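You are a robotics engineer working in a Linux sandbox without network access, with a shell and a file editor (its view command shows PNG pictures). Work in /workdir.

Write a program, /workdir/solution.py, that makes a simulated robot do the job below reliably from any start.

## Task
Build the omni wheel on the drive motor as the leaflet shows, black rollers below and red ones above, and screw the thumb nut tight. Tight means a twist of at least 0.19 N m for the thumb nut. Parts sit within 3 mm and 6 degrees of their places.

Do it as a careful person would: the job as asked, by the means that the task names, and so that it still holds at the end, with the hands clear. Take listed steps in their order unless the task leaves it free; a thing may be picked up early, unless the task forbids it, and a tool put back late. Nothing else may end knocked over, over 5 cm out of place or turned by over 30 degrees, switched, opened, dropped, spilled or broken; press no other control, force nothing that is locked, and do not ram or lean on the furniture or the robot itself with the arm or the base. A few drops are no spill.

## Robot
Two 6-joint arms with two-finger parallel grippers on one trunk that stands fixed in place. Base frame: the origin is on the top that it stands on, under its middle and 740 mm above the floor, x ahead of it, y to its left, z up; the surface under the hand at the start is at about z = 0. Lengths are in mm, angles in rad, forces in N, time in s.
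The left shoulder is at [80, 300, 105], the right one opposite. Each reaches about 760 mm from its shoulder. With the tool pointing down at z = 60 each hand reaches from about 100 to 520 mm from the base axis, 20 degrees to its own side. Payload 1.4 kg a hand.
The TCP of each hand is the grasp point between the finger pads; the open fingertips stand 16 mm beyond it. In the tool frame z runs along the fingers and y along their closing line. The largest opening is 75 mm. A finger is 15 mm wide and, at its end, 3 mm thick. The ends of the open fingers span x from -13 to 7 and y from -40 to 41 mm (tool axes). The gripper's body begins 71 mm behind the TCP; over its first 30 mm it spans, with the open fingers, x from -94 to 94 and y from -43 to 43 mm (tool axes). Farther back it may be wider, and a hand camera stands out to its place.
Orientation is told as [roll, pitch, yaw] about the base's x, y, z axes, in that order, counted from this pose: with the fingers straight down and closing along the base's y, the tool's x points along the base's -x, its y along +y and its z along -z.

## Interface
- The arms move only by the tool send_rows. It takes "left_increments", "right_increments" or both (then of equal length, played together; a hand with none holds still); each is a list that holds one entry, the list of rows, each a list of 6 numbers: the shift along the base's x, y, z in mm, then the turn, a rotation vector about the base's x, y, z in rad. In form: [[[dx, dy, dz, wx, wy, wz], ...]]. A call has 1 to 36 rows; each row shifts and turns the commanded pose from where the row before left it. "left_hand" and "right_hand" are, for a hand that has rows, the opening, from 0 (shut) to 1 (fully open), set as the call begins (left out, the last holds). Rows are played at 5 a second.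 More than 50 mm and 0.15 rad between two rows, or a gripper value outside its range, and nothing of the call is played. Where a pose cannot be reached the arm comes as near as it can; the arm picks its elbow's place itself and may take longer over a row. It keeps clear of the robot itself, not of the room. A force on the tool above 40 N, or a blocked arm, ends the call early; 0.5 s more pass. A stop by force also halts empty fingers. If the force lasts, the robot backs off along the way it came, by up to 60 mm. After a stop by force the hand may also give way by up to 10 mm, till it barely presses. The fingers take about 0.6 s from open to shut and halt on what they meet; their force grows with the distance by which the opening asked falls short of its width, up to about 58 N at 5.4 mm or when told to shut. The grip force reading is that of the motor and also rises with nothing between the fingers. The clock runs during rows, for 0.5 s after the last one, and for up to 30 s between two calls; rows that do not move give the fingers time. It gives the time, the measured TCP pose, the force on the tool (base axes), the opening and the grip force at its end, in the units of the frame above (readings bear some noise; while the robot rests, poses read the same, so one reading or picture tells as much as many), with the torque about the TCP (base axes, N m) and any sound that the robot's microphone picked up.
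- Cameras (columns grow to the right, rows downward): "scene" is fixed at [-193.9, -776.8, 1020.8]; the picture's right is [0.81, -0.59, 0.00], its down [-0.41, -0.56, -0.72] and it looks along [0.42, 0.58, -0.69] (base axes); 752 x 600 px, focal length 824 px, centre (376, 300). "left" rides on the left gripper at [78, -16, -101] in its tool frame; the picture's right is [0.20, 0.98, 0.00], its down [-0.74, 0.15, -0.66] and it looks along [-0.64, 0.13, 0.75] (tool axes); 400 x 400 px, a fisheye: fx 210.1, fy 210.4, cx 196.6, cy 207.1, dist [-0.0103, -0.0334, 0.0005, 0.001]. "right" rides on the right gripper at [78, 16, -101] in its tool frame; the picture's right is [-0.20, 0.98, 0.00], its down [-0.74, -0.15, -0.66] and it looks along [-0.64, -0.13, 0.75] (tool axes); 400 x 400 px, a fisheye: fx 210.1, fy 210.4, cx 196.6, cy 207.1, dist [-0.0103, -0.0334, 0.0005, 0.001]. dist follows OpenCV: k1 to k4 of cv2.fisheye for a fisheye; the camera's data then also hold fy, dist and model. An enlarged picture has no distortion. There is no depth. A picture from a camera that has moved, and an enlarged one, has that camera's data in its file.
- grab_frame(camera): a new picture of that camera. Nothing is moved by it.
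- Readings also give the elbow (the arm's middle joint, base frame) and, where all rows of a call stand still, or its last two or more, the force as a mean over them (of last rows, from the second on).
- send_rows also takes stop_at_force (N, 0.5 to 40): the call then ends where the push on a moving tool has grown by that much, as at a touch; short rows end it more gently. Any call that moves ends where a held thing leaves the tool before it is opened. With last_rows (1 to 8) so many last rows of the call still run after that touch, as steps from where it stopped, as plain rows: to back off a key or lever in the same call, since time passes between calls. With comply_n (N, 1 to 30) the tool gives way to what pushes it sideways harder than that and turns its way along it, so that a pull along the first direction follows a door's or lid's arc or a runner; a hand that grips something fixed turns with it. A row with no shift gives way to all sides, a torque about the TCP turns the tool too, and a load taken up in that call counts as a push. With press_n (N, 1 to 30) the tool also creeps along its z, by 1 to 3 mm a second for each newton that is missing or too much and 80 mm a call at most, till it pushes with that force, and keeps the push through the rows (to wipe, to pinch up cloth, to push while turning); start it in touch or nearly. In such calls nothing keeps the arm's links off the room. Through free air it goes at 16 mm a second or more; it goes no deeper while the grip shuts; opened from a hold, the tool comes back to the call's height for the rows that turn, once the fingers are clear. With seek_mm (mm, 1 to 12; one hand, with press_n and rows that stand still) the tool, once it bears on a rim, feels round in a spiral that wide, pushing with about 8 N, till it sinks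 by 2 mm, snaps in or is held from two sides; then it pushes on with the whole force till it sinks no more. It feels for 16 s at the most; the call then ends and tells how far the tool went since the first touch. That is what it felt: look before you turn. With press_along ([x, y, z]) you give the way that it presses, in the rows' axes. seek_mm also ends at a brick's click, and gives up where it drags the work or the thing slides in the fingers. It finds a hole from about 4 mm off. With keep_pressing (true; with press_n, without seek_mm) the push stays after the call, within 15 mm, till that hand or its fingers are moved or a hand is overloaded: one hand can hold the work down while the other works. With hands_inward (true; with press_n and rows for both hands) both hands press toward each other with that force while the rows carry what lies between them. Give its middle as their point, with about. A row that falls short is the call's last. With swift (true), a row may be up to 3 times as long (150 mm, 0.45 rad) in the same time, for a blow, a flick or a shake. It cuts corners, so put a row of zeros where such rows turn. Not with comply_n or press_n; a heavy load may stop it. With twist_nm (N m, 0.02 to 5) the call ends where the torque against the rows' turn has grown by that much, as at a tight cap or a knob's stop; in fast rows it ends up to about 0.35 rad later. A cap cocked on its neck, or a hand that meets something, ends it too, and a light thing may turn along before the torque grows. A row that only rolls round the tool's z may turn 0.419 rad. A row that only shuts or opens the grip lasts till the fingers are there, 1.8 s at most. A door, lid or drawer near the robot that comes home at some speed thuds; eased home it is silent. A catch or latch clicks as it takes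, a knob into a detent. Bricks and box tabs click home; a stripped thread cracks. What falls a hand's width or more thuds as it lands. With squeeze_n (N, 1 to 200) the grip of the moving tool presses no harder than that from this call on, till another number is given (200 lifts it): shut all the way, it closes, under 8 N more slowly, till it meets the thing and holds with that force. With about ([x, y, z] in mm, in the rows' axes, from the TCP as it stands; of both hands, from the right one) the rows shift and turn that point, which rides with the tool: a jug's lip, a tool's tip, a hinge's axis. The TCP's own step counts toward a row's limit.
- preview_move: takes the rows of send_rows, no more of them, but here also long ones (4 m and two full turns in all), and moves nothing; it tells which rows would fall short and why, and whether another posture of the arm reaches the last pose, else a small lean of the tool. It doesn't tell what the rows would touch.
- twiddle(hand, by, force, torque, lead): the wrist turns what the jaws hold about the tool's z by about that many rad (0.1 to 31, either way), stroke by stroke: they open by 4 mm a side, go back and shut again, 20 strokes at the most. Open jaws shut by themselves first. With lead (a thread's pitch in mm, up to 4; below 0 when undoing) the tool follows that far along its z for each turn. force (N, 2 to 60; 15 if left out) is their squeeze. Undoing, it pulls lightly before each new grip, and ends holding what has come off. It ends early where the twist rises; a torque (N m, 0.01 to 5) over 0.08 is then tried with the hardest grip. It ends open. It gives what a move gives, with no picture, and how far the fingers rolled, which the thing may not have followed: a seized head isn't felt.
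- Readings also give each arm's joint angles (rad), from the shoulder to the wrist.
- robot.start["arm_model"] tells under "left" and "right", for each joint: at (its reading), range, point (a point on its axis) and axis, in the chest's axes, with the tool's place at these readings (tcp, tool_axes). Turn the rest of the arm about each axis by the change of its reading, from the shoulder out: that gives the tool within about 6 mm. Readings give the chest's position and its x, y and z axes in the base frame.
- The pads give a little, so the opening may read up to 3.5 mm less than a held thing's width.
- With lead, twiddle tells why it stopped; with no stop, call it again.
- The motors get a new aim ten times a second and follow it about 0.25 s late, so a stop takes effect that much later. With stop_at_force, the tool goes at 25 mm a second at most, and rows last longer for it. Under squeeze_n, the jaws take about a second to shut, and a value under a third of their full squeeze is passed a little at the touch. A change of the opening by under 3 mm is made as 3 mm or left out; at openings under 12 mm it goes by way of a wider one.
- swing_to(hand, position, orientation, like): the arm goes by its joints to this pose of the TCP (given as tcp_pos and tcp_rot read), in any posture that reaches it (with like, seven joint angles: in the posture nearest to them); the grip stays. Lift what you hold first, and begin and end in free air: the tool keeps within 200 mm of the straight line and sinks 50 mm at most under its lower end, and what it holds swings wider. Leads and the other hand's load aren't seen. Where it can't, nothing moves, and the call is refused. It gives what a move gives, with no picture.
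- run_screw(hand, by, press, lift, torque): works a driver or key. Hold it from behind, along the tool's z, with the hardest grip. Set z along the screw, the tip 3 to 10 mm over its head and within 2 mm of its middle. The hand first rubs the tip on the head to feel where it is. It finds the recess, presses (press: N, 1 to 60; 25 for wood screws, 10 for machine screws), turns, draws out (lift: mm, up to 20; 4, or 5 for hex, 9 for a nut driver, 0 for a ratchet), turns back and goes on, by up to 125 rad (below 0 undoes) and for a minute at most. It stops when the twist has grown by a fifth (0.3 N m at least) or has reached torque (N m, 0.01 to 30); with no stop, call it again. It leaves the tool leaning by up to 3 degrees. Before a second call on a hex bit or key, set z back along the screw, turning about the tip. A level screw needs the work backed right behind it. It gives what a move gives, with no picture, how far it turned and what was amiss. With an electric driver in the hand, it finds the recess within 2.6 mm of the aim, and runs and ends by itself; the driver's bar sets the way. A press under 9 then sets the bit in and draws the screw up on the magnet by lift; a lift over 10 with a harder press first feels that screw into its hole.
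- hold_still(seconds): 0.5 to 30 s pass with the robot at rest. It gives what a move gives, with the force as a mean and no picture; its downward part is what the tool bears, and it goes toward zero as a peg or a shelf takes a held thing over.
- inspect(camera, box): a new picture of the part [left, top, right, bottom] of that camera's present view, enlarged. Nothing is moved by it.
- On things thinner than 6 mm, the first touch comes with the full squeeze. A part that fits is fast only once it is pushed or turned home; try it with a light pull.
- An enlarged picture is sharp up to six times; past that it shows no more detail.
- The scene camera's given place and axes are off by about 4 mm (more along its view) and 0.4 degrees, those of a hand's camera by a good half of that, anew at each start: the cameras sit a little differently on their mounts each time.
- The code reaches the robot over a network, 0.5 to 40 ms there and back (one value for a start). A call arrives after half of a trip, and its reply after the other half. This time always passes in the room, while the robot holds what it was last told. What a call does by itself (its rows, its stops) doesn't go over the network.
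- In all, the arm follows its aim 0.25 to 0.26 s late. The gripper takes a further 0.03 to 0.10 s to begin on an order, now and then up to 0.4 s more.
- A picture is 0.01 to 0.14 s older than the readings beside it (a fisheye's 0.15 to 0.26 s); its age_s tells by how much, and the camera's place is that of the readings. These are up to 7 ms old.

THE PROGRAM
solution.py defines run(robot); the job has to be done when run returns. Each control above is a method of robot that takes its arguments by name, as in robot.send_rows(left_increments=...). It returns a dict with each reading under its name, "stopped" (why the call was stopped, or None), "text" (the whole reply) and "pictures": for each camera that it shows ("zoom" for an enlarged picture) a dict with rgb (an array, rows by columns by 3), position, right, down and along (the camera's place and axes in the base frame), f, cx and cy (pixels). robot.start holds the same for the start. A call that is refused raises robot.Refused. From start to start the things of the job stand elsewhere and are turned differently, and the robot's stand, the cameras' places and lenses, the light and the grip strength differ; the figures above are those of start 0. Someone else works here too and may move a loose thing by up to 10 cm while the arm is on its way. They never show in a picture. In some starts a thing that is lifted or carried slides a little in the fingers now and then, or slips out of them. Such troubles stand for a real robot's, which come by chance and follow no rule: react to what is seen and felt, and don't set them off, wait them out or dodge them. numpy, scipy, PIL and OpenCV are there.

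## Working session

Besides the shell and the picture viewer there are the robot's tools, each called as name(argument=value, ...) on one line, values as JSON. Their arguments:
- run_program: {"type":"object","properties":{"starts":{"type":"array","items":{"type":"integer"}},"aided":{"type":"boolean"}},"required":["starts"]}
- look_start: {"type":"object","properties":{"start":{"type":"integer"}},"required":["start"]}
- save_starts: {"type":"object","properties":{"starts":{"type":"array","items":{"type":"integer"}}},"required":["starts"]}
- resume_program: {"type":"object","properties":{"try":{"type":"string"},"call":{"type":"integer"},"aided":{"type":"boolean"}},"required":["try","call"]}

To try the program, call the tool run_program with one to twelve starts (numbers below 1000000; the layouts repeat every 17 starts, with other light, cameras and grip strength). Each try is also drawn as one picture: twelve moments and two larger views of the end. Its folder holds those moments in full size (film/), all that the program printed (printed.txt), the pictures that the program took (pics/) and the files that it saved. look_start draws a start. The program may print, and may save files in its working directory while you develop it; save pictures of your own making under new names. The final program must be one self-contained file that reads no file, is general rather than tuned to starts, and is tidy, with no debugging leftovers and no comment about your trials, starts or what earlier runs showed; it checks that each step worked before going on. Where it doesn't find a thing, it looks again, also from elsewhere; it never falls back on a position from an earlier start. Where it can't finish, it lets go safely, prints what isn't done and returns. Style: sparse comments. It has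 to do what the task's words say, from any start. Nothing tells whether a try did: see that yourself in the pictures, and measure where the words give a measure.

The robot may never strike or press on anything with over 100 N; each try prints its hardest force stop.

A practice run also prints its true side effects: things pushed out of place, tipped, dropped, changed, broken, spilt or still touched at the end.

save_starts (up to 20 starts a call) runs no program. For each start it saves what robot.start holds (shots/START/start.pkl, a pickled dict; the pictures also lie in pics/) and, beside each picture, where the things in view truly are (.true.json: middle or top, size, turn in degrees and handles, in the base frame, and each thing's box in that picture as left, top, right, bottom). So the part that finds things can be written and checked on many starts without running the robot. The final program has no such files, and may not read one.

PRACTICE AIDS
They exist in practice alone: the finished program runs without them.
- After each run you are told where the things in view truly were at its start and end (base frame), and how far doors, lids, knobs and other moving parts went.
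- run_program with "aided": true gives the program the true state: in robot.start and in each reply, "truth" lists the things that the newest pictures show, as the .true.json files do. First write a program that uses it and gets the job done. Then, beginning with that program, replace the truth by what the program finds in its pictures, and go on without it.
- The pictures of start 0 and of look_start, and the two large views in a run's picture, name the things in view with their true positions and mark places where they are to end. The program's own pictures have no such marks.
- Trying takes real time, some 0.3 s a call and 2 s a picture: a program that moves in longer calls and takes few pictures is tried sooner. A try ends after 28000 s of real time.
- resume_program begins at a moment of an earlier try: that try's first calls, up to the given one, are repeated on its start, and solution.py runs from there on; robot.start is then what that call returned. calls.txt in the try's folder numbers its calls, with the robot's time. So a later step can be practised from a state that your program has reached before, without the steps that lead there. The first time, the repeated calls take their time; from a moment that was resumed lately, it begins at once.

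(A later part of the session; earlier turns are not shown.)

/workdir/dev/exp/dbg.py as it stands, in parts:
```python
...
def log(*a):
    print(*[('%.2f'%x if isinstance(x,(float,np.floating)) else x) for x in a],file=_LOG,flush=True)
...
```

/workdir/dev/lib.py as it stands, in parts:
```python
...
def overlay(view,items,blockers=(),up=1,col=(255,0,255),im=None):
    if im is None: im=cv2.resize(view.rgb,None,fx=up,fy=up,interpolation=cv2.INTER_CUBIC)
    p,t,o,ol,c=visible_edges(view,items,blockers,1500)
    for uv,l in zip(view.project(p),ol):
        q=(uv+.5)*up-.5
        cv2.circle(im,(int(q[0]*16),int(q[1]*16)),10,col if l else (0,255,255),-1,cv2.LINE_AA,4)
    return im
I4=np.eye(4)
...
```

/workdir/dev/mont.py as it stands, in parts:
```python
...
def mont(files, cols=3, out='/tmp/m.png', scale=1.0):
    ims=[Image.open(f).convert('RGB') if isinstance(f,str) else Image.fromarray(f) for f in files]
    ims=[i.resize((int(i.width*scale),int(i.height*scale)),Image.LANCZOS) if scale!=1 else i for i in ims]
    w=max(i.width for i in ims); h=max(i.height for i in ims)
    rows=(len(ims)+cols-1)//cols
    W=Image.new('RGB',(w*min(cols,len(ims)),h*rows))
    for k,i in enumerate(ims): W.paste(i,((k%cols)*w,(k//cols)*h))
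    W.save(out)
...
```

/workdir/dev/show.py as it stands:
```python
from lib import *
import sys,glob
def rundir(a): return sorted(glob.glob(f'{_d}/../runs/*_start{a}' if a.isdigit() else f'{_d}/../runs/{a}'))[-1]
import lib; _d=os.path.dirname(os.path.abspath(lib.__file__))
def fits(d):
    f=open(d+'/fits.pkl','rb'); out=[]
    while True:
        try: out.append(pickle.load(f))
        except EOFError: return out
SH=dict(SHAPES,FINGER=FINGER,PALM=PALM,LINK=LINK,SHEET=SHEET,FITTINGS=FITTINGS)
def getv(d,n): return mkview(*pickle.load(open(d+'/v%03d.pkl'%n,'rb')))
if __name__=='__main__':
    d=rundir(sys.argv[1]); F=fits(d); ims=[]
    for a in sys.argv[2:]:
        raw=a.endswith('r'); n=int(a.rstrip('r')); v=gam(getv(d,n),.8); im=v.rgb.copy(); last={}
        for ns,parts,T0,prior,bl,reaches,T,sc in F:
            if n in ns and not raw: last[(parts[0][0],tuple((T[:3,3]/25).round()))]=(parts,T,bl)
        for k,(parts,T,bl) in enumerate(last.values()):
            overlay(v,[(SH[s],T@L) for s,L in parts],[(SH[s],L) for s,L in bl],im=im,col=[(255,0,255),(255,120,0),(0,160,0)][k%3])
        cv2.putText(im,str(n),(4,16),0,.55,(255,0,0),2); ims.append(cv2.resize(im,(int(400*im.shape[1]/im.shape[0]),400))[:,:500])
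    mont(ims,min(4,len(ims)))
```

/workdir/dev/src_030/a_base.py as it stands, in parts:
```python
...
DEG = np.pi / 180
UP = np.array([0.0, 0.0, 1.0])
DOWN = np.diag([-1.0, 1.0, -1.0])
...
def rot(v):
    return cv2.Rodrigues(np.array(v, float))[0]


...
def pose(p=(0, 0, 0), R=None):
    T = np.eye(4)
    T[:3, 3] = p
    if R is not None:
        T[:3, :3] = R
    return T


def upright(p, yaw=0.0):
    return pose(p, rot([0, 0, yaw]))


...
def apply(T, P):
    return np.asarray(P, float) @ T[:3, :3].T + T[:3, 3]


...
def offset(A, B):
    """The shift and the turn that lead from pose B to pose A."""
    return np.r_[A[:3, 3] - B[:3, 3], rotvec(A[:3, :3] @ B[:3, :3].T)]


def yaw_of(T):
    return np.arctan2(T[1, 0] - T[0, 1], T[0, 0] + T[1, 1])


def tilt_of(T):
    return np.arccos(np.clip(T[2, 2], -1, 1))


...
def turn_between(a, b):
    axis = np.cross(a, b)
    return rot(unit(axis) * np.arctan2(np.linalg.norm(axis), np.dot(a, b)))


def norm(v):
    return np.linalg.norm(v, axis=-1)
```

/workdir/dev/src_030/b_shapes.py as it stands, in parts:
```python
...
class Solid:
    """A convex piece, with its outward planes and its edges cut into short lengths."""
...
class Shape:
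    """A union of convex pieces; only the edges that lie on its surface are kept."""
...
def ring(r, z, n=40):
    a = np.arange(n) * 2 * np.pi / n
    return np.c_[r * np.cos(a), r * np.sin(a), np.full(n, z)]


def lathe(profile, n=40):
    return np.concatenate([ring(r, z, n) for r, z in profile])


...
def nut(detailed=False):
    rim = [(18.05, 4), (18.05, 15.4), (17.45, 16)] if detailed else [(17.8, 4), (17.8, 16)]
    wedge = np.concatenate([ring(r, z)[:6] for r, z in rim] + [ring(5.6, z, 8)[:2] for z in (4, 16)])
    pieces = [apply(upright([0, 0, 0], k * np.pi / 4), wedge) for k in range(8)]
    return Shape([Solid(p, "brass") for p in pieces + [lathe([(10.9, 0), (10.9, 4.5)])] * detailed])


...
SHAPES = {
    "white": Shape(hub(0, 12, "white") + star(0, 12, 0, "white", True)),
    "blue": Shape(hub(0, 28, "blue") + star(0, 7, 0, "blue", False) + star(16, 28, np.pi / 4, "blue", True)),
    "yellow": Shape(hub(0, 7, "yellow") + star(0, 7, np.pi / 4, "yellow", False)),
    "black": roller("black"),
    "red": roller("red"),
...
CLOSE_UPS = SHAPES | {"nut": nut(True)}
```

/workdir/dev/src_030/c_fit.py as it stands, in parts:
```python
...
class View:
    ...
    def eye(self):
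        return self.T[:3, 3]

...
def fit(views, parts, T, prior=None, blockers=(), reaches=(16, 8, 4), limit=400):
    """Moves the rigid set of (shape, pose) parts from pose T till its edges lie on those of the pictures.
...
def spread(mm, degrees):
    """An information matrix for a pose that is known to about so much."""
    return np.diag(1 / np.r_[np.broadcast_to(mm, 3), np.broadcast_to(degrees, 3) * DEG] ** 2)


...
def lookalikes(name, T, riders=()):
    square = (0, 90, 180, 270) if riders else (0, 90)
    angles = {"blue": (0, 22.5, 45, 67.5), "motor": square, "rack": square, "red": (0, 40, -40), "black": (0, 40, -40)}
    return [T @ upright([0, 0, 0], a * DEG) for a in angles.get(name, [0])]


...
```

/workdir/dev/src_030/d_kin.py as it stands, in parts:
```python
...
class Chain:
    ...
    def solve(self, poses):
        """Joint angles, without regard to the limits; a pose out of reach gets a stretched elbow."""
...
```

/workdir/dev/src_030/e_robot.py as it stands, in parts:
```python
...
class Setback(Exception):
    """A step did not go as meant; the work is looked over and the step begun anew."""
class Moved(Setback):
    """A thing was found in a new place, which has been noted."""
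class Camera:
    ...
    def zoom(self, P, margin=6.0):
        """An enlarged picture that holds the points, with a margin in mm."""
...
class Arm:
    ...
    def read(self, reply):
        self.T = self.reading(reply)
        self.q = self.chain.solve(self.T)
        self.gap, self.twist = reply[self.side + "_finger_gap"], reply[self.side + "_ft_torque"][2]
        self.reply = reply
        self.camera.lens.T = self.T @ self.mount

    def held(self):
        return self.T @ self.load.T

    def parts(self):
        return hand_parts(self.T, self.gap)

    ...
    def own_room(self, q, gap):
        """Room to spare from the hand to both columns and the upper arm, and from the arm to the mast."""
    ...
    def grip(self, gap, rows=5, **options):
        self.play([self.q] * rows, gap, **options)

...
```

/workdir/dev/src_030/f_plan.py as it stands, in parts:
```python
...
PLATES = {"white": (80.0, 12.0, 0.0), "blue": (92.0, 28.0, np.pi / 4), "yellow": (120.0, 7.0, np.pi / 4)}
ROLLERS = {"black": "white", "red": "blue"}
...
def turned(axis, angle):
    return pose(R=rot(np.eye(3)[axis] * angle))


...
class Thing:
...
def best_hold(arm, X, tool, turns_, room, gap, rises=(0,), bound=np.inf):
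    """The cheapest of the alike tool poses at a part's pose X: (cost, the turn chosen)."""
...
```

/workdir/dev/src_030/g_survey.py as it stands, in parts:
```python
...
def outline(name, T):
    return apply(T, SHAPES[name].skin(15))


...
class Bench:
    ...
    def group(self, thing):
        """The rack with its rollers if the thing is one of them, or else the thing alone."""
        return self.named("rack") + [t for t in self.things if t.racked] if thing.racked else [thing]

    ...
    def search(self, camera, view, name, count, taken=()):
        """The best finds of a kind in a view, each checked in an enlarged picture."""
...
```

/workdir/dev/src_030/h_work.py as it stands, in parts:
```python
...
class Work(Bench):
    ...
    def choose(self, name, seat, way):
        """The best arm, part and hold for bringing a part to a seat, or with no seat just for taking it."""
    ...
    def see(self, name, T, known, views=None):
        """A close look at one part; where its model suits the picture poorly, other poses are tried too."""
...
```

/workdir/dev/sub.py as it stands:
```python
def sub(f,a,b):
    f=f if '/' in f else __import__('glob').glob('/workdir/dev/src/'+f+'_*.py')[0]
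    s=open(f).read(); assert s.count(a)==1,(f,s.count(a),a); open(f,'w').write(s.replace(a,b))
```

```bash
cd /workdir/runs; python3 - <<'E'
import glob,re
n=0
for d in sorted(glob.glob('0[12][0-9]_start*')+glob.glob('03*_start*')):
    try: L=open(d+'/log.txt').read().splitlines()
    except: continue
    if not any(l.startswith('PLAN nut') for l in L) and int(d[:3])<21: continue
    n+=1
    last=None;k=0;since=0
    for i,l in enumerate(L):
        if l.startswith('PLAN'): last=l.split()[1];k+=1;stage='pick'
        if l.startswith('held'): stage='carry'
        if l.startswith('line'): stage='line'
        if l.startswith('stroke'): stage='stroke'
        if 'left the tool' in l: print(d,last,k,stage,l[8:40], '| next:',[x[8:50] for x in L[i+1:] if x.startswith('SETBACK')][:2])
print(n)
E
python3 - <<'E'
import pickle
s=pickle.load(open('/workdir/shots/0/start.pkl','rb'))
for j in s['arm_model']['left']['joints'] if 'joints' in s['arm_model']['left'] else s['arm_model']['left'].items(): print(j)
E
cat /workdir/dev/src/d_kin.py
```

```text
015_start0 nut 4 stroke 0 stopped in row 20 (left hand): | next: ['the motor has been moved']
015_start0 nut 4 stroke in row 20 (left hand): the held  | next: ['the motor has been moved']
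018_start34 white 1 carry stopped in row 5 (left hand): th | next: []
018_start50 white 1 pick stopped in row 7 (left hand): th | next: ['stopped in row 6 (left hand): the held thi', 'the nut does not go on the shaft']
018_start50 blue 7 pick stopped in row 6 (left hand): th | next: ['the nut does not go on the shaft', 'the nut does not go home']
023_start103 nut 13 pick stopped in row 7 (left hand): th | next: []
024_start129 black 3 pick stopped in row 5 (right hand): t | next: ['the blue does not get over its seat']
028_start135 white 1 pick stopped in row 6 (left hand): th | next: ['injected drop', 'the black roller does not go in']
028_start140 red 14 pick stopped in row 6 (left hand): th | next: ['injected loose']
030_start180 nut 16 pick stopped in row 7 (right hand): t | next: ['the nut lies elsewhere', 'the nut is out of sight']
030_start181 blue 9 carry stopped in row 11 (left hand): t | next: ['injected drop', 'injected loose']
030_start184 white 1 pick stopped in row 8 (left hand): th | next: ['injected drop', 'injected loose']
106
('at', [0.00908, 0.43912, 0.0, 1.34268, 1.372, 1.55701, 0.01902])
('range', [[-2.58309, 3.01942], [-1.53589, 2.05949], [0.0, 0.0], [0.03491, 3.05433], [-1.53589, 1.53589], [0.03491, 3.10669], [-2.05949, 2.05949]])
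('point', [[60.0, 300.0, -40.9], [80.0, 299.8, 0.0], [80.0, 299.8, 0.0], [192.2, 298.8, 239.0], [444.3, 296.5, 246.3], [482.9, 296.1, 171.9], [443.0, 296.0, 137.1]])
('axis', [[0.0, 0.0, -1.0], [0.0092, 1.0, 0.0], [0.0, 0.0, 0.0], [0.0092, 1.0, 0.0], [0.0092, 1.0, 0.0], [0.9999, -0.0092, -0.0122], [0.0123, 0.0137, 0.9998]])
('slides', [False, False, False, False, False, False, False])
('tcp', [397.4, 293.8, 6.6])
('tool_axes', [[-0.9999, -0.0098, 0.0125], [-0.01, 0.9999, -0.0136], [-0.0123, -0.0137, -0.9998]])


# ---------------------------------------------------------------- kinematics

def turns(axis, angles):
    return Rotation.from_rotvec(np.outer(angles, np.eye(3)[axis])).as_matrix()


class Chain:
    """One arm: base yaw, three pitch joints, wrist yaw and roll. Works on arrays of postures and poses."""

    def __init__(self, model, chest):
        self.used = [i for i, axis in enumerate(model["axis"]) if np.any(axis)]
        self.low, self.high = np.array(model["range"])[self.used].T
        self.zero = np.array([0, 0, 0, 0, np.pi / 2, 0])
        points, axes, T = [], [], chest
        for k, straight in zip(self.used, self.zero):
            p, a = np.array(model["point"][k]), unit(model["axis"][k])
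            points.append(apply(T, p))
            axes.append(T[:3, :3] @ a)
            R = rot(a * (straight - model["at"][k]))
            T = T @ pose(p - R @ p, R)
        self.sign = np.sign(np.array(axes)[range(6), [2, 1, 1, 1, 0, 2]])
        self.foot = points[0] * [1, 1, 0]
        wrist = np.array([points[5][0], points[5][1], points[4][2]])
        self.links = np.diff([self.foot, points[1], points[2], points[3], wrist, apply(T, model["tcp"])], axis=0)

    def frames(self, q):
        """The tool's poses and the places of shoulder, elbow, wrist joint, wrist centre and TCP."""
        a = (np.atleast_2d(q) - self.zero) * self.sign
        stages = [turns(2, a[:, 0])]
        for k in (1, 2, 3):
            stages.append(stages[-1] @ turns(1, a[:, k]))
        stages.append(stages[-1] @ turns(0, a[:, 4]) @ turns(2, a[:, 5]))
        points = self.foot + np.cumsum([R @ link for R, link in zip(stages, self.links)], 0).swapaxes(0, 1)
        T = np.tile(np.eye(4), (len(a), 1, 1))
        T[:, :3, :3], T[:, :3, 3] = stages[-1], points[:, -1]
        return (T, points) if np.ndim(q) == 2 else (T[0], points[0])

    def forward(self, q):
        return self.frames(q)[0]

    def solve(self, poses):
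        """Joint angles, without regard to the limits; a pose out of reach gets a stretched elbow."""
        T = np.reshape(poses, (-1, 4, 4))
        w = T[:, :3, 3] - T[:, :3, :3] @ self.links[4] - self.foot
        heading = np.arctan2(w[:, 1], w[:, 0])
        M = turns(2, -heading) @ T[:, :3, :3]
        pitch = wrap(np.arctan2(M[:, 0, 2], M[:, 2, 2]) - 2) + 2
        shoulder, upper, fore, last = (complex(z, x) for x, _, z in self.links[:4])
        d = w[:, 2] + 1j * norm(w[:, :2]) - shoulder - last * np.exp(1j * pitch)
        bend = np.arccos(np.clip((abs(d) ** 2 - abs(upper) ** 2 - abs(fore) ** 2) / (2 * abs(upper * fore)), -1, 1))
        elbow = bend - np.angle(fore / upper)
        lift = np.angle(d / (upper + fore * np.exp(1j * elbow)))
        a = np.c_[heading, lift, elbow, pitch - lift - elbow, -np.arcsin(np.clip(M[:, 1, 2], -1, 1)),
                  np.arctan2(M[:, 1, 0], M[:, 1, 1])]
        q = a * self.sign + self.zero
        return q if np.ndim(poses) == 3 else q[0]

    def slack(self, q):
        """The least room to a joint limit, or to an elbow that is all but stretched."""
        return np.minimum(np.minimum(q - self.low, self.high - q).min(-1), (q[..., 2] - 0.5) / 2)
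```

```bash
cd /workdir/dev; cat exp/dbg.py; cat lib.py; cat build.py; cat sub.py; cat mock.py | head -70
```

```text
import pickle, time
np.set_printoptions(precision=1,suppress=True,linewidth=170)
_LOG=open('log.txt','w'); _N=[0]; _V=[]
def log(*a):
    print(*[('%.2f'%x if isinstance(x,(float,np.floating)) else x) for x in a],file=_LOG,flush=True)
def o6(x): return np.r_[x[:3],np.array(x[3:])/DEG]
_view0=Camera.view
def _view(self,data):
    v=_view0(self,data); v.n=_N[0]; _N[0]+=1
    pickle.dump((v.rgb,v.T,v.f,v.c,v.tint,v.k,v.fixed),open('v%03d.pkl'%v.n,'wb')); return v
Camera.view=_view
_fit0=fit
def _nm(s): return next((n for n,x in [*SHAPES.items(),*CLOSE_UPS.items()] if x is s),'FINGER' if s is FINGER else 'PALM' if s is PALM else 'LINK' if s is LINK else 'SHEET' if s is SHEET else 'FITTINGS')
def fit(views,parts,T,prior=None,blockers=(),reaches=(16,8,4),limit=400):
    f=_fit0(views,parts,T,prior,blockers,reaches,limit)
    if limit>=400:
        ns=[getattr(v,'n',-1) for v in views]
        pickle.dump((ns,[(_nm(s),L) for s,L in parts],T,prior,[(_nm(s),L) for s,L in blockers],reaches,f.T,f.score),_FITS); _FITS.flush()
        log('  fit',ns,_nm(parts[0][0]),'s',f.score,'n',f.count,'d',o6(offset(f.T,T)))
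    return f
_FITS=open('fits.pkl','wb')
NAMES={'drive':'motor','white':'white','blue':'blue','yellow':'yellow','black':'black','red':'red','thumb':'nut','round':'block','wheel':'leaflet','roller':'rack'}
def tpose(t):
    n=NAMES[t['name'].split()[0]]; c=np.array(t['centre'],float)
    if n not in('black','red'): c[2]-=t['size'][2]/2
    if n in('motor','rack','leaflet','block'): c[2]=0
    return n,upright(c,t['yaw']*DEG)
def tell(robot,side,*names):
    r=robot.grab_frame(camera=side)
    log('TRUTH',*[(t['name'].split()[0],t['centre'],t['yaw'],t['tilt']) for t in r['truth'] if NAMES[t['name'].split()[0]] in names])
_sb=Setback.__init__
def _sbi(self,*a): log('SETBACK',*a); _sb(self,*a)
Setback.__init__=_sbi
_lock0=lock_on
def lock_on(view,name,starts,blockers=(),riders=()):
    f=_lock0(view,name,starts,blockers,riders)
    pickle.dump((getattr(view,'n',-1),name,starts,[(_nm(s),L) for s,L in blockers],[(_nm(s),L) for s,L in riders],f.T,f.score),_LOCK); _LOCK.flush(); return f
_LOCK=open('locks.pkl','wb')
_survey0=Bench.survey
def _survey(self,d):
    t=time.process_time(); _survey0(self,d)
    log('SURVEY','%.0fs'%(time.process_time()-t),'motor',self.motor[:2,3],yaw_of(self.motor)/DEG,*[(x.name,x.place.round(),round(yaw_of(x.T)/DEG)) for x in self.things[1:]])
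    pickle.dump((self.motor,[(x.name,x.T) for x in self.things]),open('survey%d.pkl'%_N[0],'wb'))
Bench.survey=_survey
_play0=Arm.play; _P=[0]
def _play(self,*a,**k):
    _P[0]+=1
    if _P[0]+_N[0]>1500: raise RuntimeError('budget')
    return _play0(self,*a,**k)
Arm.play=_play
_add0=Work.add
def _add(self,name):
    log('ADD',name,'call',_P[0]+_N[0],'t',self.arm.reply['time'],'cpu',time.process_time()); _add0(self,name)
Work.add=_add
import glob, pickle, json, os, time
_d=os.path.dirname(os.path.abspath(__file__))
for _f in sorted(glob.glob(_d+'/src/[a-y]_*.py')):
    exec(compile(open(_f).read(),_f,'exec'))
from mont import mont
from geo import loadpic
np.set_printoptions(precision=2,suppress=True,linewidth=160)
def overlay(view,items,blockers=(),up=1,col=(255,0,255),im=None):
    if im is None: im=cv2.resize(view.rgb,None,fx=up,fy=up,interpolation=cv2.INTER_CUBIC)
    p,t,o,ol,c=visible_edges(view,items,blockers,1500)
    for uv,l in zip(view.project(p),ol):
        q=(uv+.5)*up-.5
        cv2.circle(im,(int(q[0]*16),int(q[1]*16)),10,col if l else (0,255,255),-1,cv2.LINE_AA,4)
    return im
I4=np.eye(4)
def log(*a): pass
def o6(x): return np.r_[x[:3],np.array(x[3:])/DEG]
exec(open(_d+'/exp/common.py').read())
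def rectv(view,o,ex,ey,hx,hy,ppm,gam=0.6,grid=10):
    a=(np.arange(int(2*hx*ppm))+.5)/ppm-hx; b=(np.arange(int(2*hy*ppm))+.5)/ppm-hy
    P=np.array(o,float)+a[None,:,None]*np.array(ex,float)+b[:,None,None]*np.array(ey,float)
    im=cv2.remap(view.rgb,view.project(P).astype(np.float32),None,cv2.INTER_CUBIC)
    im=(255*(im/255.)**gam).astype(np.uint8)
    if grid:
        for u in np.arange(-200,201,grid):
            for w in np.arange(-200,201,grid):
                cv2.circle(im,(int((u+hx)*ppm),int((w+hy)*ppm)),2 if (u==0 or w==0) else 1,(255,0,0) if (u==0 or w==0) else (255,255,0),-1)
    return im
NAMES={'drive':'motor','white':'white','blue':'blue','yellow':'yellow','black':'black','red':'red','thumb':'nut','round':'block','wheel':'leaflet','roller':'rack'}
def tpose(t):
    n=NAMES[t['name'].split()[0]]; c=np.array(t['centre'],float)
    if n not in('black','red'): c[2]-=t['size'][2]/2
    if n in('motor','rack','leaflet','block'): c[2]=0
    return n,upright(c,t['yaw']*DEG)
def layout(s):
    T={}
    for c in ('scene','left','right'):
        for t in json.load(open(f'{_d}/../shots/{s}/pics/000_{c}.true.json'))['things']: T[(t['name'],tuple(t['centre']))]=t
    return [tpose(t) for t in T.values()]
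def startof(s): return pickle.load(open(f'{_d}/../shots/{s}/start.pkl','rb'))
def mkview(rgb,T,f,c,tint,k=None,fixed=False):
    v=View.__new__(View); v.fixed=fixed; v.rgb=rgb; v.T=T; v.f=f; v.c=c; v.tint=tint; v.k=k; v.size=np.array(rgb.shape[1::-1]); v.smooth=cv2.GaussianBlur(rgb.astype(np.float32),(0,0),.7); return v
def gam(v,g=.6):
    import copy; w=copy.copy(v); w.rgb=(255*(v.rgb/255.)**g).astype(np.uint8); return w
def rackof(L):
    rs=[T for n,T in L if n in('red','black')]
    return upright(np.mean([T[:3,3] for T in rs],0)*[1,1,0],yaw_of(rs[0])) if len(rs)==8 else None
def sv(s):
    d=glob.glob(f'{_d}/../runs/016_start{s}')[0]; out,tr=pickle.load(open(d+'/survey.pkl','rb'))
    return {k:mkview(*pickle.load(open(d+'/v%03d.pkl'%n,'rb'))) for k,n in out.items()},[tpose(t) for t in tr]
SV=[17,19,20,21,23,24,27,28,30,31,32,33]
"""build.py            final program (debug lines stripped)
build.py dbg [extra]  with exp/dbg.py logging (and extra files at the end)"""
import glob,sys,os,re
d=os.path.dirname(os.path.abspath(__file__))
src=''.join(open(f).read() for f in sorted(glob.glob(d+'/src/[a-z]_*.py')))
if len(sys.argv)==1: src=re.sub(r'(?m)^ *log\(.*\n','',src)
else: src+=''.join(open(f).read() for f in [d+'/exp/dbg.py']+sys.argv[2:])
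open(d+'/../solution.py','w').write(src.rstrip()+'\n')
def sub(f,a,b):
    f=f if '/' in f else __import__('glob').glob('/workdir/dev/src/'+f+'_*.py')[0]
    s=open(f).read(); assert s.count(a)==1,(f,s.count(a),a); open(f,'w').write(s.replace(a,b))
# control-flow check with a perfect robot and perfect sight:  python3 mock.py START [skip]
import sys,glob,os
exec(open('lib.py').read().replace("os.path.dirname(os.path.abspath(__file__))","'/workdir/dev'"))
exec(open('src/z_main.py').read())
s=int(sys.argv[1]); W=[None]; NZ=[136.]; CALLS=collections.Counter()
class R:
    class Refused(Exception): pass
    def __init__(r):
        r.start=startof(s); r.now=dict(r.start); r.aim={}
    def show(r,side,T):
        r.now[side+'_tcp_pos']=T[:3,3].tolist(); r.now[side+'_tcp_rot']=Rotation.from_matrix(T[:3,:3]@DOWN).as_euler('xyz').tolist()
        r.now['stopped']=None; r.now['text']=''; return dict(r.now)
    def send_rows(r,**k):
        CALLS['rows']+=1
        side='left' if 'left_increments' in k else 'right'; arm=W[0].arms[side=='right']
        T=r.aim.get(side,arm.reading(r.start)); rows=k[side+'_increments'][0]; assert 1<=len(rows)<=36
        CALLS['t']+=.2*len(rows)+.5
        for x in rows:
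            assert norm(x[:3])<=50 and norm(x[3:])<=.15; T=nudged(T,np.array(x))
        r.aim[side]=T
        if side+'_hand' in k:
            g=75*k[side+'_hand']; r.now[side+'_finger_gap']=g or WIDTH[W[0].due() or 'nut']
        r.now[side+'_ft_torque']=[0,0,.5 if NZ[0]<128 and r.now[side+'_finger_gap']<40 else .1]
        return r.show(side,arm.chain.forward(arm.chain.solve(T)+SAG))
    def swing_to(r,hand,position,orientation,like):
        CALLS['swing']+=1; r.aim[hand]=W[0].arms[hand=='right'].T; return r.show(hand,r.aim[hand])
def whole(self): CALLS['pic']+=1; return self.lens
Camera.whole=whole; Camera.zoom=lambda self,P,m=0: whole(self)
def fit(views,parts,T,prior=None,*a):
    if prior is not None and prior[1] is ON_SHAFT:
        NZ[0]=max(NZ[0]-.5,127.5); T=shifted(T,(NZ[0]-T[2,3])*UP)
    return Fit(T,.9,300)
def lock_on(view,name,starts,*a): return Fit(starts[0],.9,300)
hunt=lambda *a,**k: []
def begin(self):
    W[0]=self; L=layout(s)
    for a in self.arms: a.follow([a.aloft(-25,320)])
    for n,T in L:
        if n=='motor': self.motor=T
        elif n in SHAPES: self.things.append(Thing(n,T,n in ROLLERS))
    if not self.named('rack'): self.things.append(Thing('rack',rackof(L)))
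    if not self.named('leaflet'): self.things.append(Thing('leaflet',pose([2000,0,0])))
    if len(sys.argv)>2:
        while self.due()!=sys.argv[2]:
            n=self.due(); self.wheel.append(Thing(n,self.free_seats(n)[0])); self.things.remove(self.named(n)[0])
Bench.begin=begin; Bench.survey=lambda self,d: None
if os.environ.get('V'):
    def log(*a): print(*a)
run(R()); print(s,dict(CALLS))
```

```bash
cd /workdir/dev; cat > w1.py <<'E'
from show import *
import re
OVER=pose([0,0,20])@turned(0,np.pi)
res=[]
for d in sorted(glob.glob('../runs/02[1-8]_start*')+glob.glob('../runs/030_start*')):
    if not os.path.exists(d+'/fits.pkl'): continue
    L=open(d+'/log.txt').read().splitlines()
    ns=[int(re.search(r'\[(\d+)\]',L[i+1]).group(1)) for i,l in enumerate(L) if l.startswith('spot nut') and L[i+1].startswith('  fit [') and ' nut ' in L[i+1] and re.search(r'\[(\d+)\]',L[i+1])]
    if not ns: continue
    F=fits(d)
    for n in ns:
        c=[f for f in F if f[0]==[n] and f[1][0][0]=='nut']
        if not c: continue
        f=max(c,key=lambda f:f[7]); v=getv(d,n)
        if v.k is not None: continue
        bl=[(SH[s],T) for s,T in f[4]]
        a,b=(fit([v],[(CLOSE_UPS['nut'],I4)],T,(T,spread(3,5)),bl) for T in (f[6],f[6]@OVER))
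        print(d[8:],n,'simple %.2f up %.2f over %.2f diff %.2f'%(f[7],a.merit,b.merit,a.merit-b.merit),flush=True)
E
python3 w1.py > /tmp/w1.txt; wc -l /tmp/w1.txt; sort -k10 -g /tmp/w1.txt | head -16; sort -k10 -g /tmp/w1.txt | tail -3
```

```text
97 /tmp/w1.txt
030_start180 321 simple 0.55 up 0.49 over 0.69 diff -0.20
030_start180 341 simple 0.60 up 0.45 over 0.61 diff -0.16
023_start104 233 simple 0.73 up 0.48 over 0.54 diff -0.06
021_start59 278 simple 0.75 up 0.56 over 0.59 diff -0.03
023_start110 241 simple 0.73 up 0.56 over 0.57 diff -0.02
021_start56 266 simple 0.67 up 0.56 over 0.57 diff -0.01
024_start117 390 simple 0.71 up 0.56 over 0.57 diff -0.01
022_start70 261 simple 0.72 up 0.55 over 0.55 diff -0.00
022_start75 259 simple 0.73 up 0.60 over 0.61 diff -0.00
022_start78 263 simple 0.64 up 0.53 over 0.53 diff -0.00
023_start106 243 simple 0.71 up 0.56 over 0.57 diff -0.00
024_start105 261 simple 0.69 up 0.56 over 0.55 diff 0.00
024_start123 320 simple 0.71 up 0.54 over 0.53 diff 0.00
024_start129 395 simple 0.62 up 0.51 over 0.51 diff -0.00
026_start135 271 simple 0.70 up 0.58 over 0.57 diff 0.00
026_start140 259 simple 0.76 up 0.58 over 0.58 diff 0.00
030_start172 286 simple 0.68 up 0.60 over 0.50 diff 0.10
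022_start70 251 simple 0.63 up 0.58 over 0.47 diff 0.11
030_start172 298 simple 0.72 up 0.62 over 0.50 diff 0.12
```

```bash
cd /workdir/dev; cat > w2.py <<'E'
from show import *
OVER=pose([0,0,20])@turned(0,np.pi)
ims=[]
for d,n in [('030_start180',321),('030_start180',341),('023_start104',233),('021_start59',278)]:
    d=rundir(d); F=fits(d); f=max([f for f in F if f[0]==[n] and f[1][0][0]=='nut'],key=lambda f:f[7]); v=getv(d,n)
    bl=[(SH[s],T) for s,T in f[4]]
    for T in (f[6],f[6]@OVER):
        a=fit([v],[(CLOSE_UPS['nut'],I4)],T,(T,spread(3,5)),bl)
        ims.append(overlay(v,[(CLOSE_UPS['nut'],a.T)],bl))
mont(ims,4)
E
python3 w2.py
```

```text
(no output)
```

View /tmp/m.png

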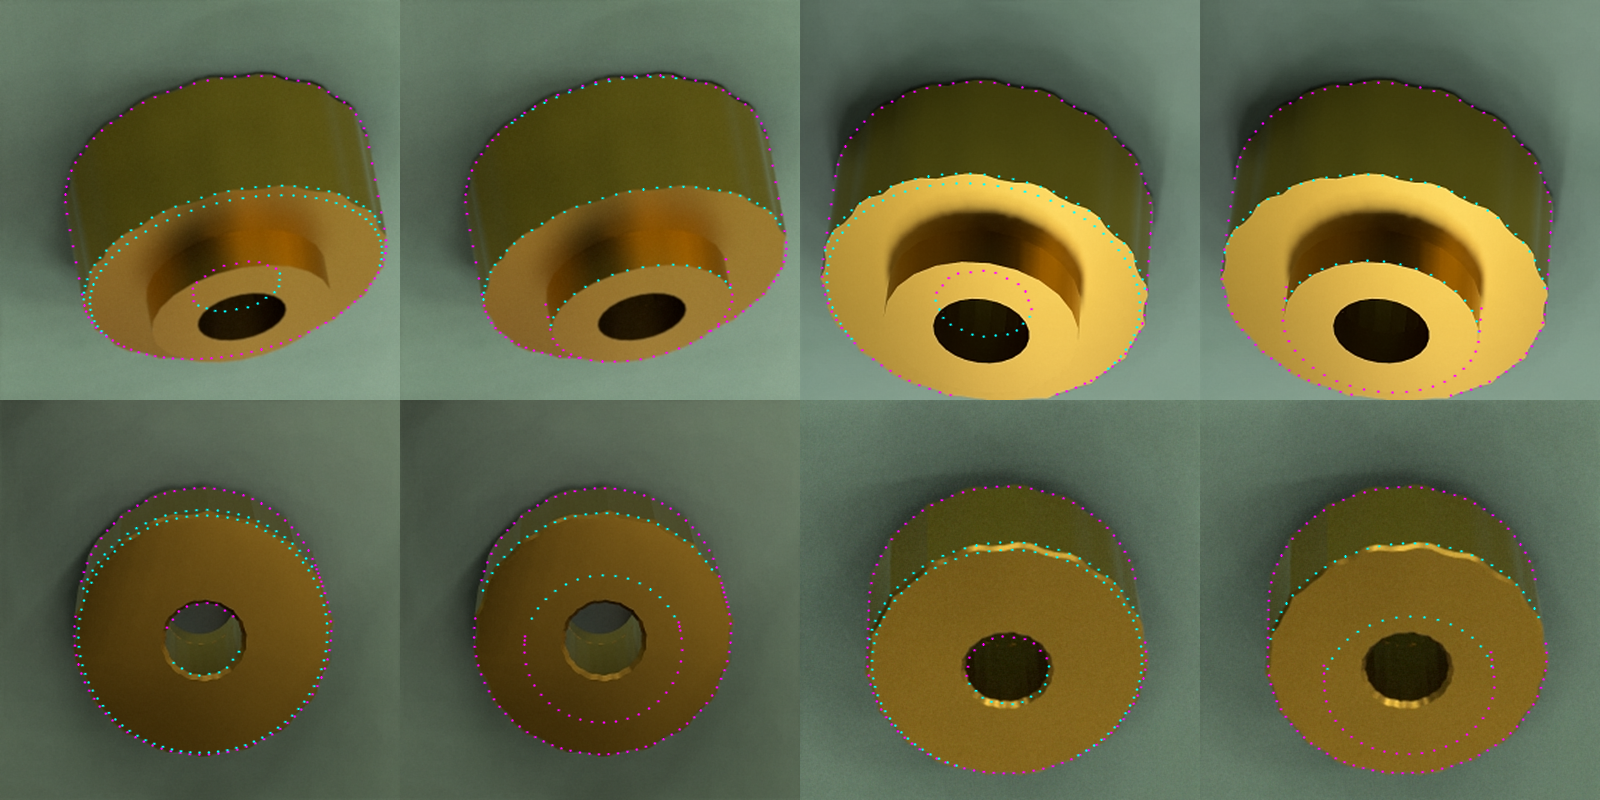

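```bash
cd /workdir/dev; cat > w1.py <<'E'
from show import *
import re
OVER=pose([0,0,20])@turned(0,np.pi)
BOSS=Shape([Solid(lathe([(10.9,0),(10.9,4.5)]),'brass')])
for d in sorted(glob.glob('../runs/02[1-8]_start*')+glob.glob('../runs/030_start*')):
    if not os.path.exists(d+'/fits.pkl'): continue
    L=open(d+'/log.txt').read().splitlines()
    ns=[int(re.search(r'\[(\d+)\]',L[i+1]).group(1)) for i,l in enumerate(L) if l.startswith('spot nut') and L[i+1].startswith('  fit [') and ' nut ' in L[i+1] and re.search(r'\[(\d+)\]',L[i+1])]
    if not ns: continue
    if d.endswith('030_start180'): ns+=[322,323,324,342,343,344]
    F=fits(d)
    for n in ns:
        c=[f for f in F if f[0]==[n] and f[1][0][0]=='nut']
        if not c: continue
        f=max(c,key=lambda f:f[7]); v=getv(d,n)
        if v.k is not None: continue
        bl=[(SH[s],T) for s,T in f[4]]; X=f[6]
        a,b=(fit([v],[(BOSS,I4)],T,(T,spread(.5,1)),bl+[(SHAPES['nut'],X)],(10,5)) for T in (X,X@OVER))
        print(d[8:],n,'simple %.2f up %.2f %d over %.2f %d diff %.2f'%(f[7],a.score,a.count,b.score,b.count,a.merit-b.merit),flush=True)
E
python3 w1.py > /tmp/w1.txt; wc -l /tmp/w1.txt; sort -k9 -g /tmp/w1.txt | tail -22; sort -k12 -g /tmp/w1.txt | tail -3
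```

```text
103 /tmp/w1.txt
026_start163 346 simple 0.68 up 0.72 6 over 0.19 45 diff -0.05
022_start66 257 simple 0.66 up 0.00 0 over 0.20 45 diff -0.11
026_start146 250 simple 0.67 up 0.00 0 over 0.20 45 diff -0.11
022_start70 251 simple 0.63 up 0.00 0 over 0.21 43 diff -0.11
026_start163 316 simple 0.66 up 0.00 0 over 0.21 43 diff -0.11
028_start163 330 simple 0.67 up 0.00 0 over 0.22 44 diff -0.12
026_start151 277 simple 0.67 up 0.00 0 over 0.23 46 diff -0.13
021_start56 266 simple 0.67 up 0.00 0 over 0.24 46 diff -0.14
023_start111 264 simple 0.66 up 0.00 0 over 0.24 44 diff -0.13
026_start142 254 simple 0.67 up 0.00 0 over 0.25 46 diff -0.14
030_start180 310 simple 0.69 up 0.00 0 over 0.25 43 diff -0.13
026_start163 356 simple 0.69 up 0.00 0 over 0.26 45 diff -0.15
022_start83 406 simple 0.74 up 0.00 0 over 0.28 45 diff -0.16
030_start179 337 simple 0.70 up 0.00 0 over 0.29 44 diff -0.16
030_start180 341 simple 0.60 up 0.00 0 over 0.43 45 diff -0.24
030_start180 324 simple 0.70 up 0.00 21 over 0.69 45 diff -0.39
030_start180 321 simple 0.55 up 0.00 0 over 0.71 45 diff -0.40
030_start180 323 simple 0.69 up 0.00 21 over 0.71 44 diff -0.39
030_start180 342 simple 0.54 up 0.00 0 over 0.71 45 diff -0.40
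030_start180 322 simple 0.54 up 0.04 13 over 0.85 45 diff -0.47
030_start180 343 simple 0.56 up 0.56 7 over 0.85 45 diff -0.43
030_start180 344 simple 0.54 up 0.92 5 over 0.85 45 diff -0.42
030_start178 286 simple 0.71 up 0.00 0 over 0.00 45 diff -0.00
030_start178 296 simple 0.68 up 0.00 0 over 0.00 45 diff 0.00
030_start181 357 simple 0.71 up 0.00 0 over 0.00 46 diff -0.00
```

```bash
cd /workdir/dev; python3 - <<'E'
s=open('w1.py').read()
s=s.replace("BOSS=Shape([Solid(lathe([(10.9,0),(10.9,4.5)]),'brass')])","""wedge=np.concatenate([np.r_[ring(10.9,z)[:6],ring(5.4,z,8)[:2]] for z in (0,4.5)])
BOSS=Shape([Solid(apply(upright([0,0,0],k*np.pi/4),wedge),'brass') for k in range(8)]+SHAPES['nut'].solids)""")
s=s.replace("(T,spread(.5,1)),bl+[(SHAPES['nut'],X)],(10,5))","(T,spread(2,3)),bl)")
open('w1.py','w').write(s)
E
python3 w1.py > /tmp/w1.txt; wc -l /tmp/w1.txt; sort -k12 -g /tmp/w1.txt | head -18; sort -k12 -g /tmp/w1.txt | tail -3
```

```text
103 /tmp/w1.txt
030_start180 322 simple 0.54 up 0.48 150 over 0.74 158 diff -0.26
030_start180 343 simple 0.56 up 0.53 160 over 0.76 173 diff -0.23
030_start180 344 simple 0.54 up 0.53 153 over 0.74 170 diff -0.21
030_start180 324 simple 0.70 up 0.58 115 over 0.71 101 diff -0.13
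030_start180 342 simple 0.54 up 0.54 144 over 0.66 176 diff -0.12
030_start180 321 simple 0.55 up 0.56 150 over 0.67 186 diff -0.10
030_start180 323 simple 0.69 up 0.57 122 over 0.67 111 diff -0.10
030_start180 341 simple 0.60 up 0.61 141 over 0.60 191 diff 0.01
021_start56 266 simple 0.67 up 0.66 139 over 0.53 189 diff 0.13
022_start75 259 simple 0.73 up 0.72 152 over 0.58 200 diff 0.13
023_start101 275 simple 0.61 up 0.61 126 over 0.47 170 diff 0.14
023_start111 264 simple 0.66 up 0.67 144 over 0.53 197 diff 0.14
024_start115 254 simple 0.65 up 0.64 127 over 0.50 171 diff 0.14
030_start179 337 simple 0.70 up 0.69 142 over 0.55 194 diff 0.14
022_start77 260 simple 0.70 up 0.70 153 over 0.55 200 diff 0.15
023_start103 246 simple 0.73 up 0.73 152 over 0.59 203 diff 0.15
023_start105 314 simple 0.67 up 0.66 154 over 0.51 196 diff 0.15
024_start114 325 simple 0.70 up 0.67 150 over 0.52 197 diff 0.15
028_start168 369 simple 0.73 up 0.73 148 over 0.48 202 diff 0.25
021_start57 255 simple 0.75 up 0.75 144 over 0.49 193 diff 0.26
030_start156 340 simple 0.77 up 0.80 148 over 0.53 202 diff 0.27
```

```bash
cd /workdir/dev; cat > /tmp/ed1.py <<'E'
from sub import sub
sub('b','''def nut(detailed=False):
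    rim = [(18.05, 4), (18.05, 15.4), (17.45, 16)] if detailed else [(17.8, 4), (17.8, 16)]
    wedge = np.concatenate([ring(r, z)[:6] for r, z in rim] + [ring(5.6, z, 8)[:2] for z in (4, 16)])
    pieces = [apply(upright([0, 0, 0], k * np.pi / 4), wedge) for k in range(8)]
    return Shape([Solid(p, "brass") for p in pieces + [lathe([(10.9, 0), (10.9, 4.5)])] * detailed])
''','''def nut(*profiles):
    wedges = [np.concatenate([np.r_[ring(r, z)[:6], ring(5.6, z, 8)[:2]] for r, z in profile]) for profile in profiles]
    return Shape([Solid(apply(turned(2, k * np.pi / 4), wedge), "brass") for wedge in wedges for k in range(8)])
''')
sub('b','''RACK_SEATS = list(''','''RIM, BOSS = [(17.8, 4), (17.8, 16)], [(10.9, 0), (10.9, 4.5)]
RACK_SEATS = list(''')
sub('b','''    "nut": nut(),''','''    "nut": nut(RIM),''')
sub('b','''CLOSE_UPS = SHAPES | {"nut": nut(True)}
''','''CLOSE_UPS = SHAPES | {"nut": nut([(18.05, 4), (18.05, 15.4), (17.45, 16)], BOSS)}
WHOLE_NUT = nut(RIM, BOSS)
OVER = pose(20 * UP) @ turned(0, np.pi)  # turns the nut over and leaves its rim in place
ON_RIM, ON_FACE = pose(18 * UP) @ turned(1, np.pi / 2), pose(-4 * UP) @ OVER
''')
sub('f','''def turned(axis, angle):
    return pose(R=rot(np.eye(3)[axis] * angle))


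''','')
sub('a','''def inv(T):''','''def turned(axis, angle):
    return pose(R=rot(np.eye(3)[axis] * angle))


def inv(T):''')
sub('f','''        k = 0 if name in ROLLERS else 2
        axis = T[:3, k] * np.sign(T[:3, k] @ like[:3, k])
        return pose(T[:3, 3], turn_between(like[:3, k], axis) @ like[:3, :3])
''','''        k, over = (0, turned(2, np.pi)) if name in ROLLERS else (2, OVER)
        T = T @ over if T[:3, k] @ like[:3, k] < 0 else T
        return pose(T[:3, 3], turn_between(like[:3, k], T[:3, k]) @ like[:3, :3])
''')
sub('f','''def pinch(pitch, depth):''','''def rests(name):
    """The ways in which a part may lie on the table, the right one first."""
    if name == "nut":
        return [np.eye(4), ON_RIM, ON_RIM @ turned(2, np.pi), ON_FACE]
    return [pose(14 * UP * (name in ROLLERS))]


def pinch(pitch, depth):''')
sub('f','''    "ends" stands for a roller taken by its end faces, above the pins, where there is no room at its sides.
''','''    "ends" stands for a roller taken by its end faces, above the pins, where there is no room at its sides.
    "boss" stands for a nut that lies upside down: a steep hold lets it be stood on its rim and taken from the other side.
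''')
sub('f','''    if name == "nut":
        ways = [(((a - 10) / 20) ** 2, pose([0, 0, 16]) @ pinch(a * DEG, 9)) for a in range(-15, 56, 5)]
        return''','''    if name in ("nut", "boss"):
        ways = [(((a - 10) / 20) ** 2, pose(16 * UP) @ pinch(a * DEG, 9)) for a in range(-15, 56, 5)]
        if name == "boss":
            ways = [(cost, OVER @ pose(16 * UP) @ pinch(a * DEG, 7.5))
                    for cost, a in ((15, 50), (16, -40), (18, 45), (30, 35), (30, 15))]
        return''')
sub('c','''def lookalikes(name, T, riders=()):
''','''def lookalikes(name, T, riders=()):
    if name == "nut":
        return [T] + [T @ turned(2, a * DEG) @ ON_RIM @ pose(-10 * UP) for a in range(0, 180, 30)]
''')
sub('h','''OPENING = dict.fromkeys(PLATES, (54, 44)) | dict.fromkeys(ROLLERS, (41, 36)) | {"nut": (54, 47), "ends": (49, 49)}
WIDTH = dict.fromkeys(PLATES, 34) | dict.fromkeys(ROLLERS, 26) | {"nut": 35, "ends": 39}
''','''OPENING = (dict.fromkeys(PLATES, (54, 44)) | dict.fromkeys(ROLLERS, (41, 36))
           | {"nut": (54, 47), "boss": (54, 47), "ends": (49, 49)})
WIDTH = dict.fromkeys(PLATES, 34) | dict.fromkeys(ROLLERS, 26) | {"nut": 35, "boss": 35, "ends": 39}
''')
sub('h','''        return min((self.choose(name, None, way) for way in [name] + ["ends"] * (name in ROLLERS)), key=lambda p: p.cost)
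''','''        ways = [name] + ["ends"] * (name in ROLLERS) + ["boss"] * (name == "nut")
        return min((self.choose(name, None, way) for way in ways), key=lambda p: p.cost)
''')
sub('h','''    def spot(self, name, T, outfits):''','''    def way_up(self, X):
        """Tells the two sides of the nut at pose X apart, by its boss."""
        view, blockers = self.arm.camera.zoom(outline("nut", X), 10), self.arm.parts()
        fits = [fit([view], [(WHOLE_NUT, np.eye(4))], T, (T, spread(2, 3)), blockers) for T in (X, X @ OVER)]
        log('way up', tilt_of(X) / DEG, [(round(f.score, 2), f.count) for f in fits])
        return max(fits, key=lambda f: f.score + f.count / 800).T

    def spot(self, name, T, outfits):''')
sub('h','''        if arm.own_room(arm.chain.solve(np.array([X @ plan.turn @ plan.tool])), arm.gap)[0] < -1:
            raise Moved("the " + name + " lies too near the arm for this hold")
        lies = self.see(name, X, spread(8, 5))
        if norm(offset(lies, thing.T)[3:]) > 20 * DEG:
            thing.T = pose(thing.place + (lies - X)[:3, 3], lies[:3, :3])
            raise Moved("the " + name + " leans")
''','''        lies = self.see(name, X, spread(8, 5))
        lies = self.way_up(lies) if name == "nut" else lies
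        if norm(offset(lies, thing.T)[3:]) > 20 * DEG:
            thing.T = pose(thing.place + (lies - X)[:3, 3], lies[:3, :3])
            if name == "nut":
                rest = (np.eye(4), ON_RIM, ON_FACE)[round(tilt_of(lies) / (np.pi / 2))]
                thing.T = upright(thing.place * [1, 1, 0], np.arctan2(lies[1, 2], lies[0, 2])) @ rest
            raise Moved("the " + name + " has tipped")
        if arm.own_room(arm.chain.solve(np.array([X @ plan.turn @ plan.tool])), arm.gap)[0] < -1:
            raise Moved("the " + name + " lies too near the arm for this hold")
''')
sub('h','''range(-300, 301, 30), [14 * (name in ROLLERS)])))''','''range(-300, 301, 30), [0])))''')
sub('h','''        for spot in spots[np.argsort(costs)]:
            if parts.query(spot)[0] > size:
                lying = pose(spot, turn_between(arm.held()[:3, 2], UP) @ arm.held()[:3, :3])
                turn = best_hold(arm, lying, inv(arm.load.T), turns_, room, opening, (0, 20), 8)[1]
                if turn is not None:
                    break
        else:
            raise Setback("there is no room to lay the " + name + " down")
        T = lying @ turn @ inv(arm.load.T)
''','''        for rest, spot in itertools.product(rests(name), spots[np.argsort(costs)]):
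            tool = rest @ inv(arm.load.T)
            if tool[2, 2] < -0.3 and parts.query(spot)[0] > size:
                turn = best_hold(arm, pose(spot), tool, turns_, room, opening, (0, 20), 8)[1]
                if turn is not None:
                    break
        else:
            raise Setback("there is no room to lay the " + name + " down")
        T = pose(spot) @ turn @ tool
        log('SET DOWN', name, spot, yaw_of(turn) / DEG, tilt_of(rest) / DEG, arm.chain.solve(T))
''')
sub('h','''Thing(name, lying @ turn))''','''Thing(name, T @ arm.load.T))
        arm.load = None''')
sub('h','''        arm.grip(opening, 4)
        arm.load = None
''','''        arm.grip(opening, 4)
''')
E
PYTHONPATH=. python3 /tmp/ed1.py; grep -n "def set_down" -A30 src/h_work.py; cat p5.py
```

```text
163:    def set_down(self):
164-        """Lays the held part on a bare spot of the table, as near to its middle as may be."""
165-        arm, name, view = self.arm, self.arm.load.name, self.scene.whole()
166-        size, opening = norm(arm.load.shape.points[:, :2]).max() + 20, round(arm.gap) + 11
167-        parts = cKDTree(np.concatenate([apply(T, shape.skin(8)) for shape, T in self.parts()]))
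168-        spots = np.array(list(itertools.product(range(120, 481, 30), range(-300, 301, 30), [0])))
169-        bare = view.shows(spots[:, None] + np.r_[ring(size, 0, 12), ring(size / 2, 0, 6)], "green").mean(1)
170-        costs = norm(spots - [250, 0, 0]) + 1000 * (1 - bare) + self.rng.uniform(0, 60, len(spots))
171-        turns_, room = [(0.0, turned(2, a * DEG)) for a in range(0, 360, 15)], self.room([])
172-        for rest, spot in itertools.product(rests(name), spots[np.argsort(costs)]):
173-            tool = rest @ inv(arm.load.T)
174-            if tool[2, 2] < -0.3 and parts.query(spot)[0] > size:
175-                turn = best_hold(arm, pose(spot), tool, turns_, room, opening, (0, 20), 8)[1]
176-                if turn is not None:
177-                    break
178-        else:
179-            raise Setback("there is no room to lay the " + name + " down")
180-        T = pose(spot) @ turn @ tool
181-        log('SET DOWN', name, spot, yaw_of(turn) / DEG, tilt_of(rest) / DEG, arm.chain.solve(T))
182-        self.travel(arm.eased(shifted(T, 45 * UP)))
183-        arm.glide(shifted(T, -5 * UP), 6)
184-        arm.grip(opening, 4)
185-        self.things.append(Thing(name, T @ arm.load.T))
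186-        arm.load = None
187-        arm.glide(shifted(arm.T, 55 * UP), 10)
188-
189-    def find_wheel(self):
190-        self.motor_lost, before = True, self.motor
191-        self.seen = self.spot("motor", before, self.outfits())
192-        self.motor_lost, self.motor = False, upright((self.seen @ ANCHOR)[:3, 3] * [1, 1, 0], yaw_of(self.seen))
193-        self.check_place("motor", self.motor, before)
# plans from the surveyed poses of earlier runs, jittered
from lib import *
import sys,glob
exec(open('p4.py').read().split('for s in map')[0])
rng=np.random.default_rng(1)
for a_ in sys.argv[2:]:
  d=glob.glob('../runs/'+a_)[0]; s=int(a_.split('start')[1])%17
  f=sorted(glob.glob(d+'/survey*.pkl'),key=lambda x:int(x.split('survey')[-1][:-4]))[0]
  M,th=pickle.load(open(f,'rb'))
  for k in range(int(sys.argv[1])):
    r=R(); r.start=startof(s); w=Work(r); t0=time.time()
    J=lambda: pose(np.r_[rng.normal(0,8*(k>0),2),0]); Jr=J()
    w.motor=J()@M; w.things=[Thing(n,(Jr if n in('rack','black','red') else J() if n!='mast' else I4)@T,n in ROLLERS) for n,T in th]
    for a in w.arms: a.q=a.aloft(-25,320); a.T=a.chain.forward(a.q)
    out=[]; again=0
    while w.due():
        n=w.due(); p=w.next_plan(n,w.free_seats(n))
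        if p.seat is None:
            out.append(n+'>TABLE'+('' if p.arm else '!!!')); again+=1
            if p.arm: w.things.remove(p.thing)
            if again>2 or not p.arm: w.wheel.append(Thing(n,w.free_seats(n)[0]))
            else:
                P=np.concatenate([apply(T,sh.skin(8)) for sh,T in w.parts()]); S=np.array([(x,y,14*(n in ROLLERS)) for x in range(120,481,30) for y in range(-300,301,30)])
                S=S[cKDTree(P).query(S)[0]>(47 if n in ROLLERS else 80)]; w.things.append(Thing(n,upright(S[(norm(S-[250,0,0])+rng.uniform(0,60,len(S))).argmin()],rng.uniform(0,3))))
            continue
        w.arm=a=p.arm; G=p.thing.T@p.turn@p.tool; again=0
        c1=clr([t.part for t in w.group(p.thing)],G,OPENING[n][0])
        w.things.remove(p.thing)
        w.wheel.append(Thing(n,p.seat))
        out.append('%s%s%.0f/%.0f'%(n[:2],a.side[0].upper(),np.arcsin(-p.tool[2,0])/DEG,p.cost)+('[c%.0f]'%c1[1] if c1[1]<16 else ''))
    print(a_[-3:],s,*out,'%.0fs'%(time.time()-t0),flush=True)
```

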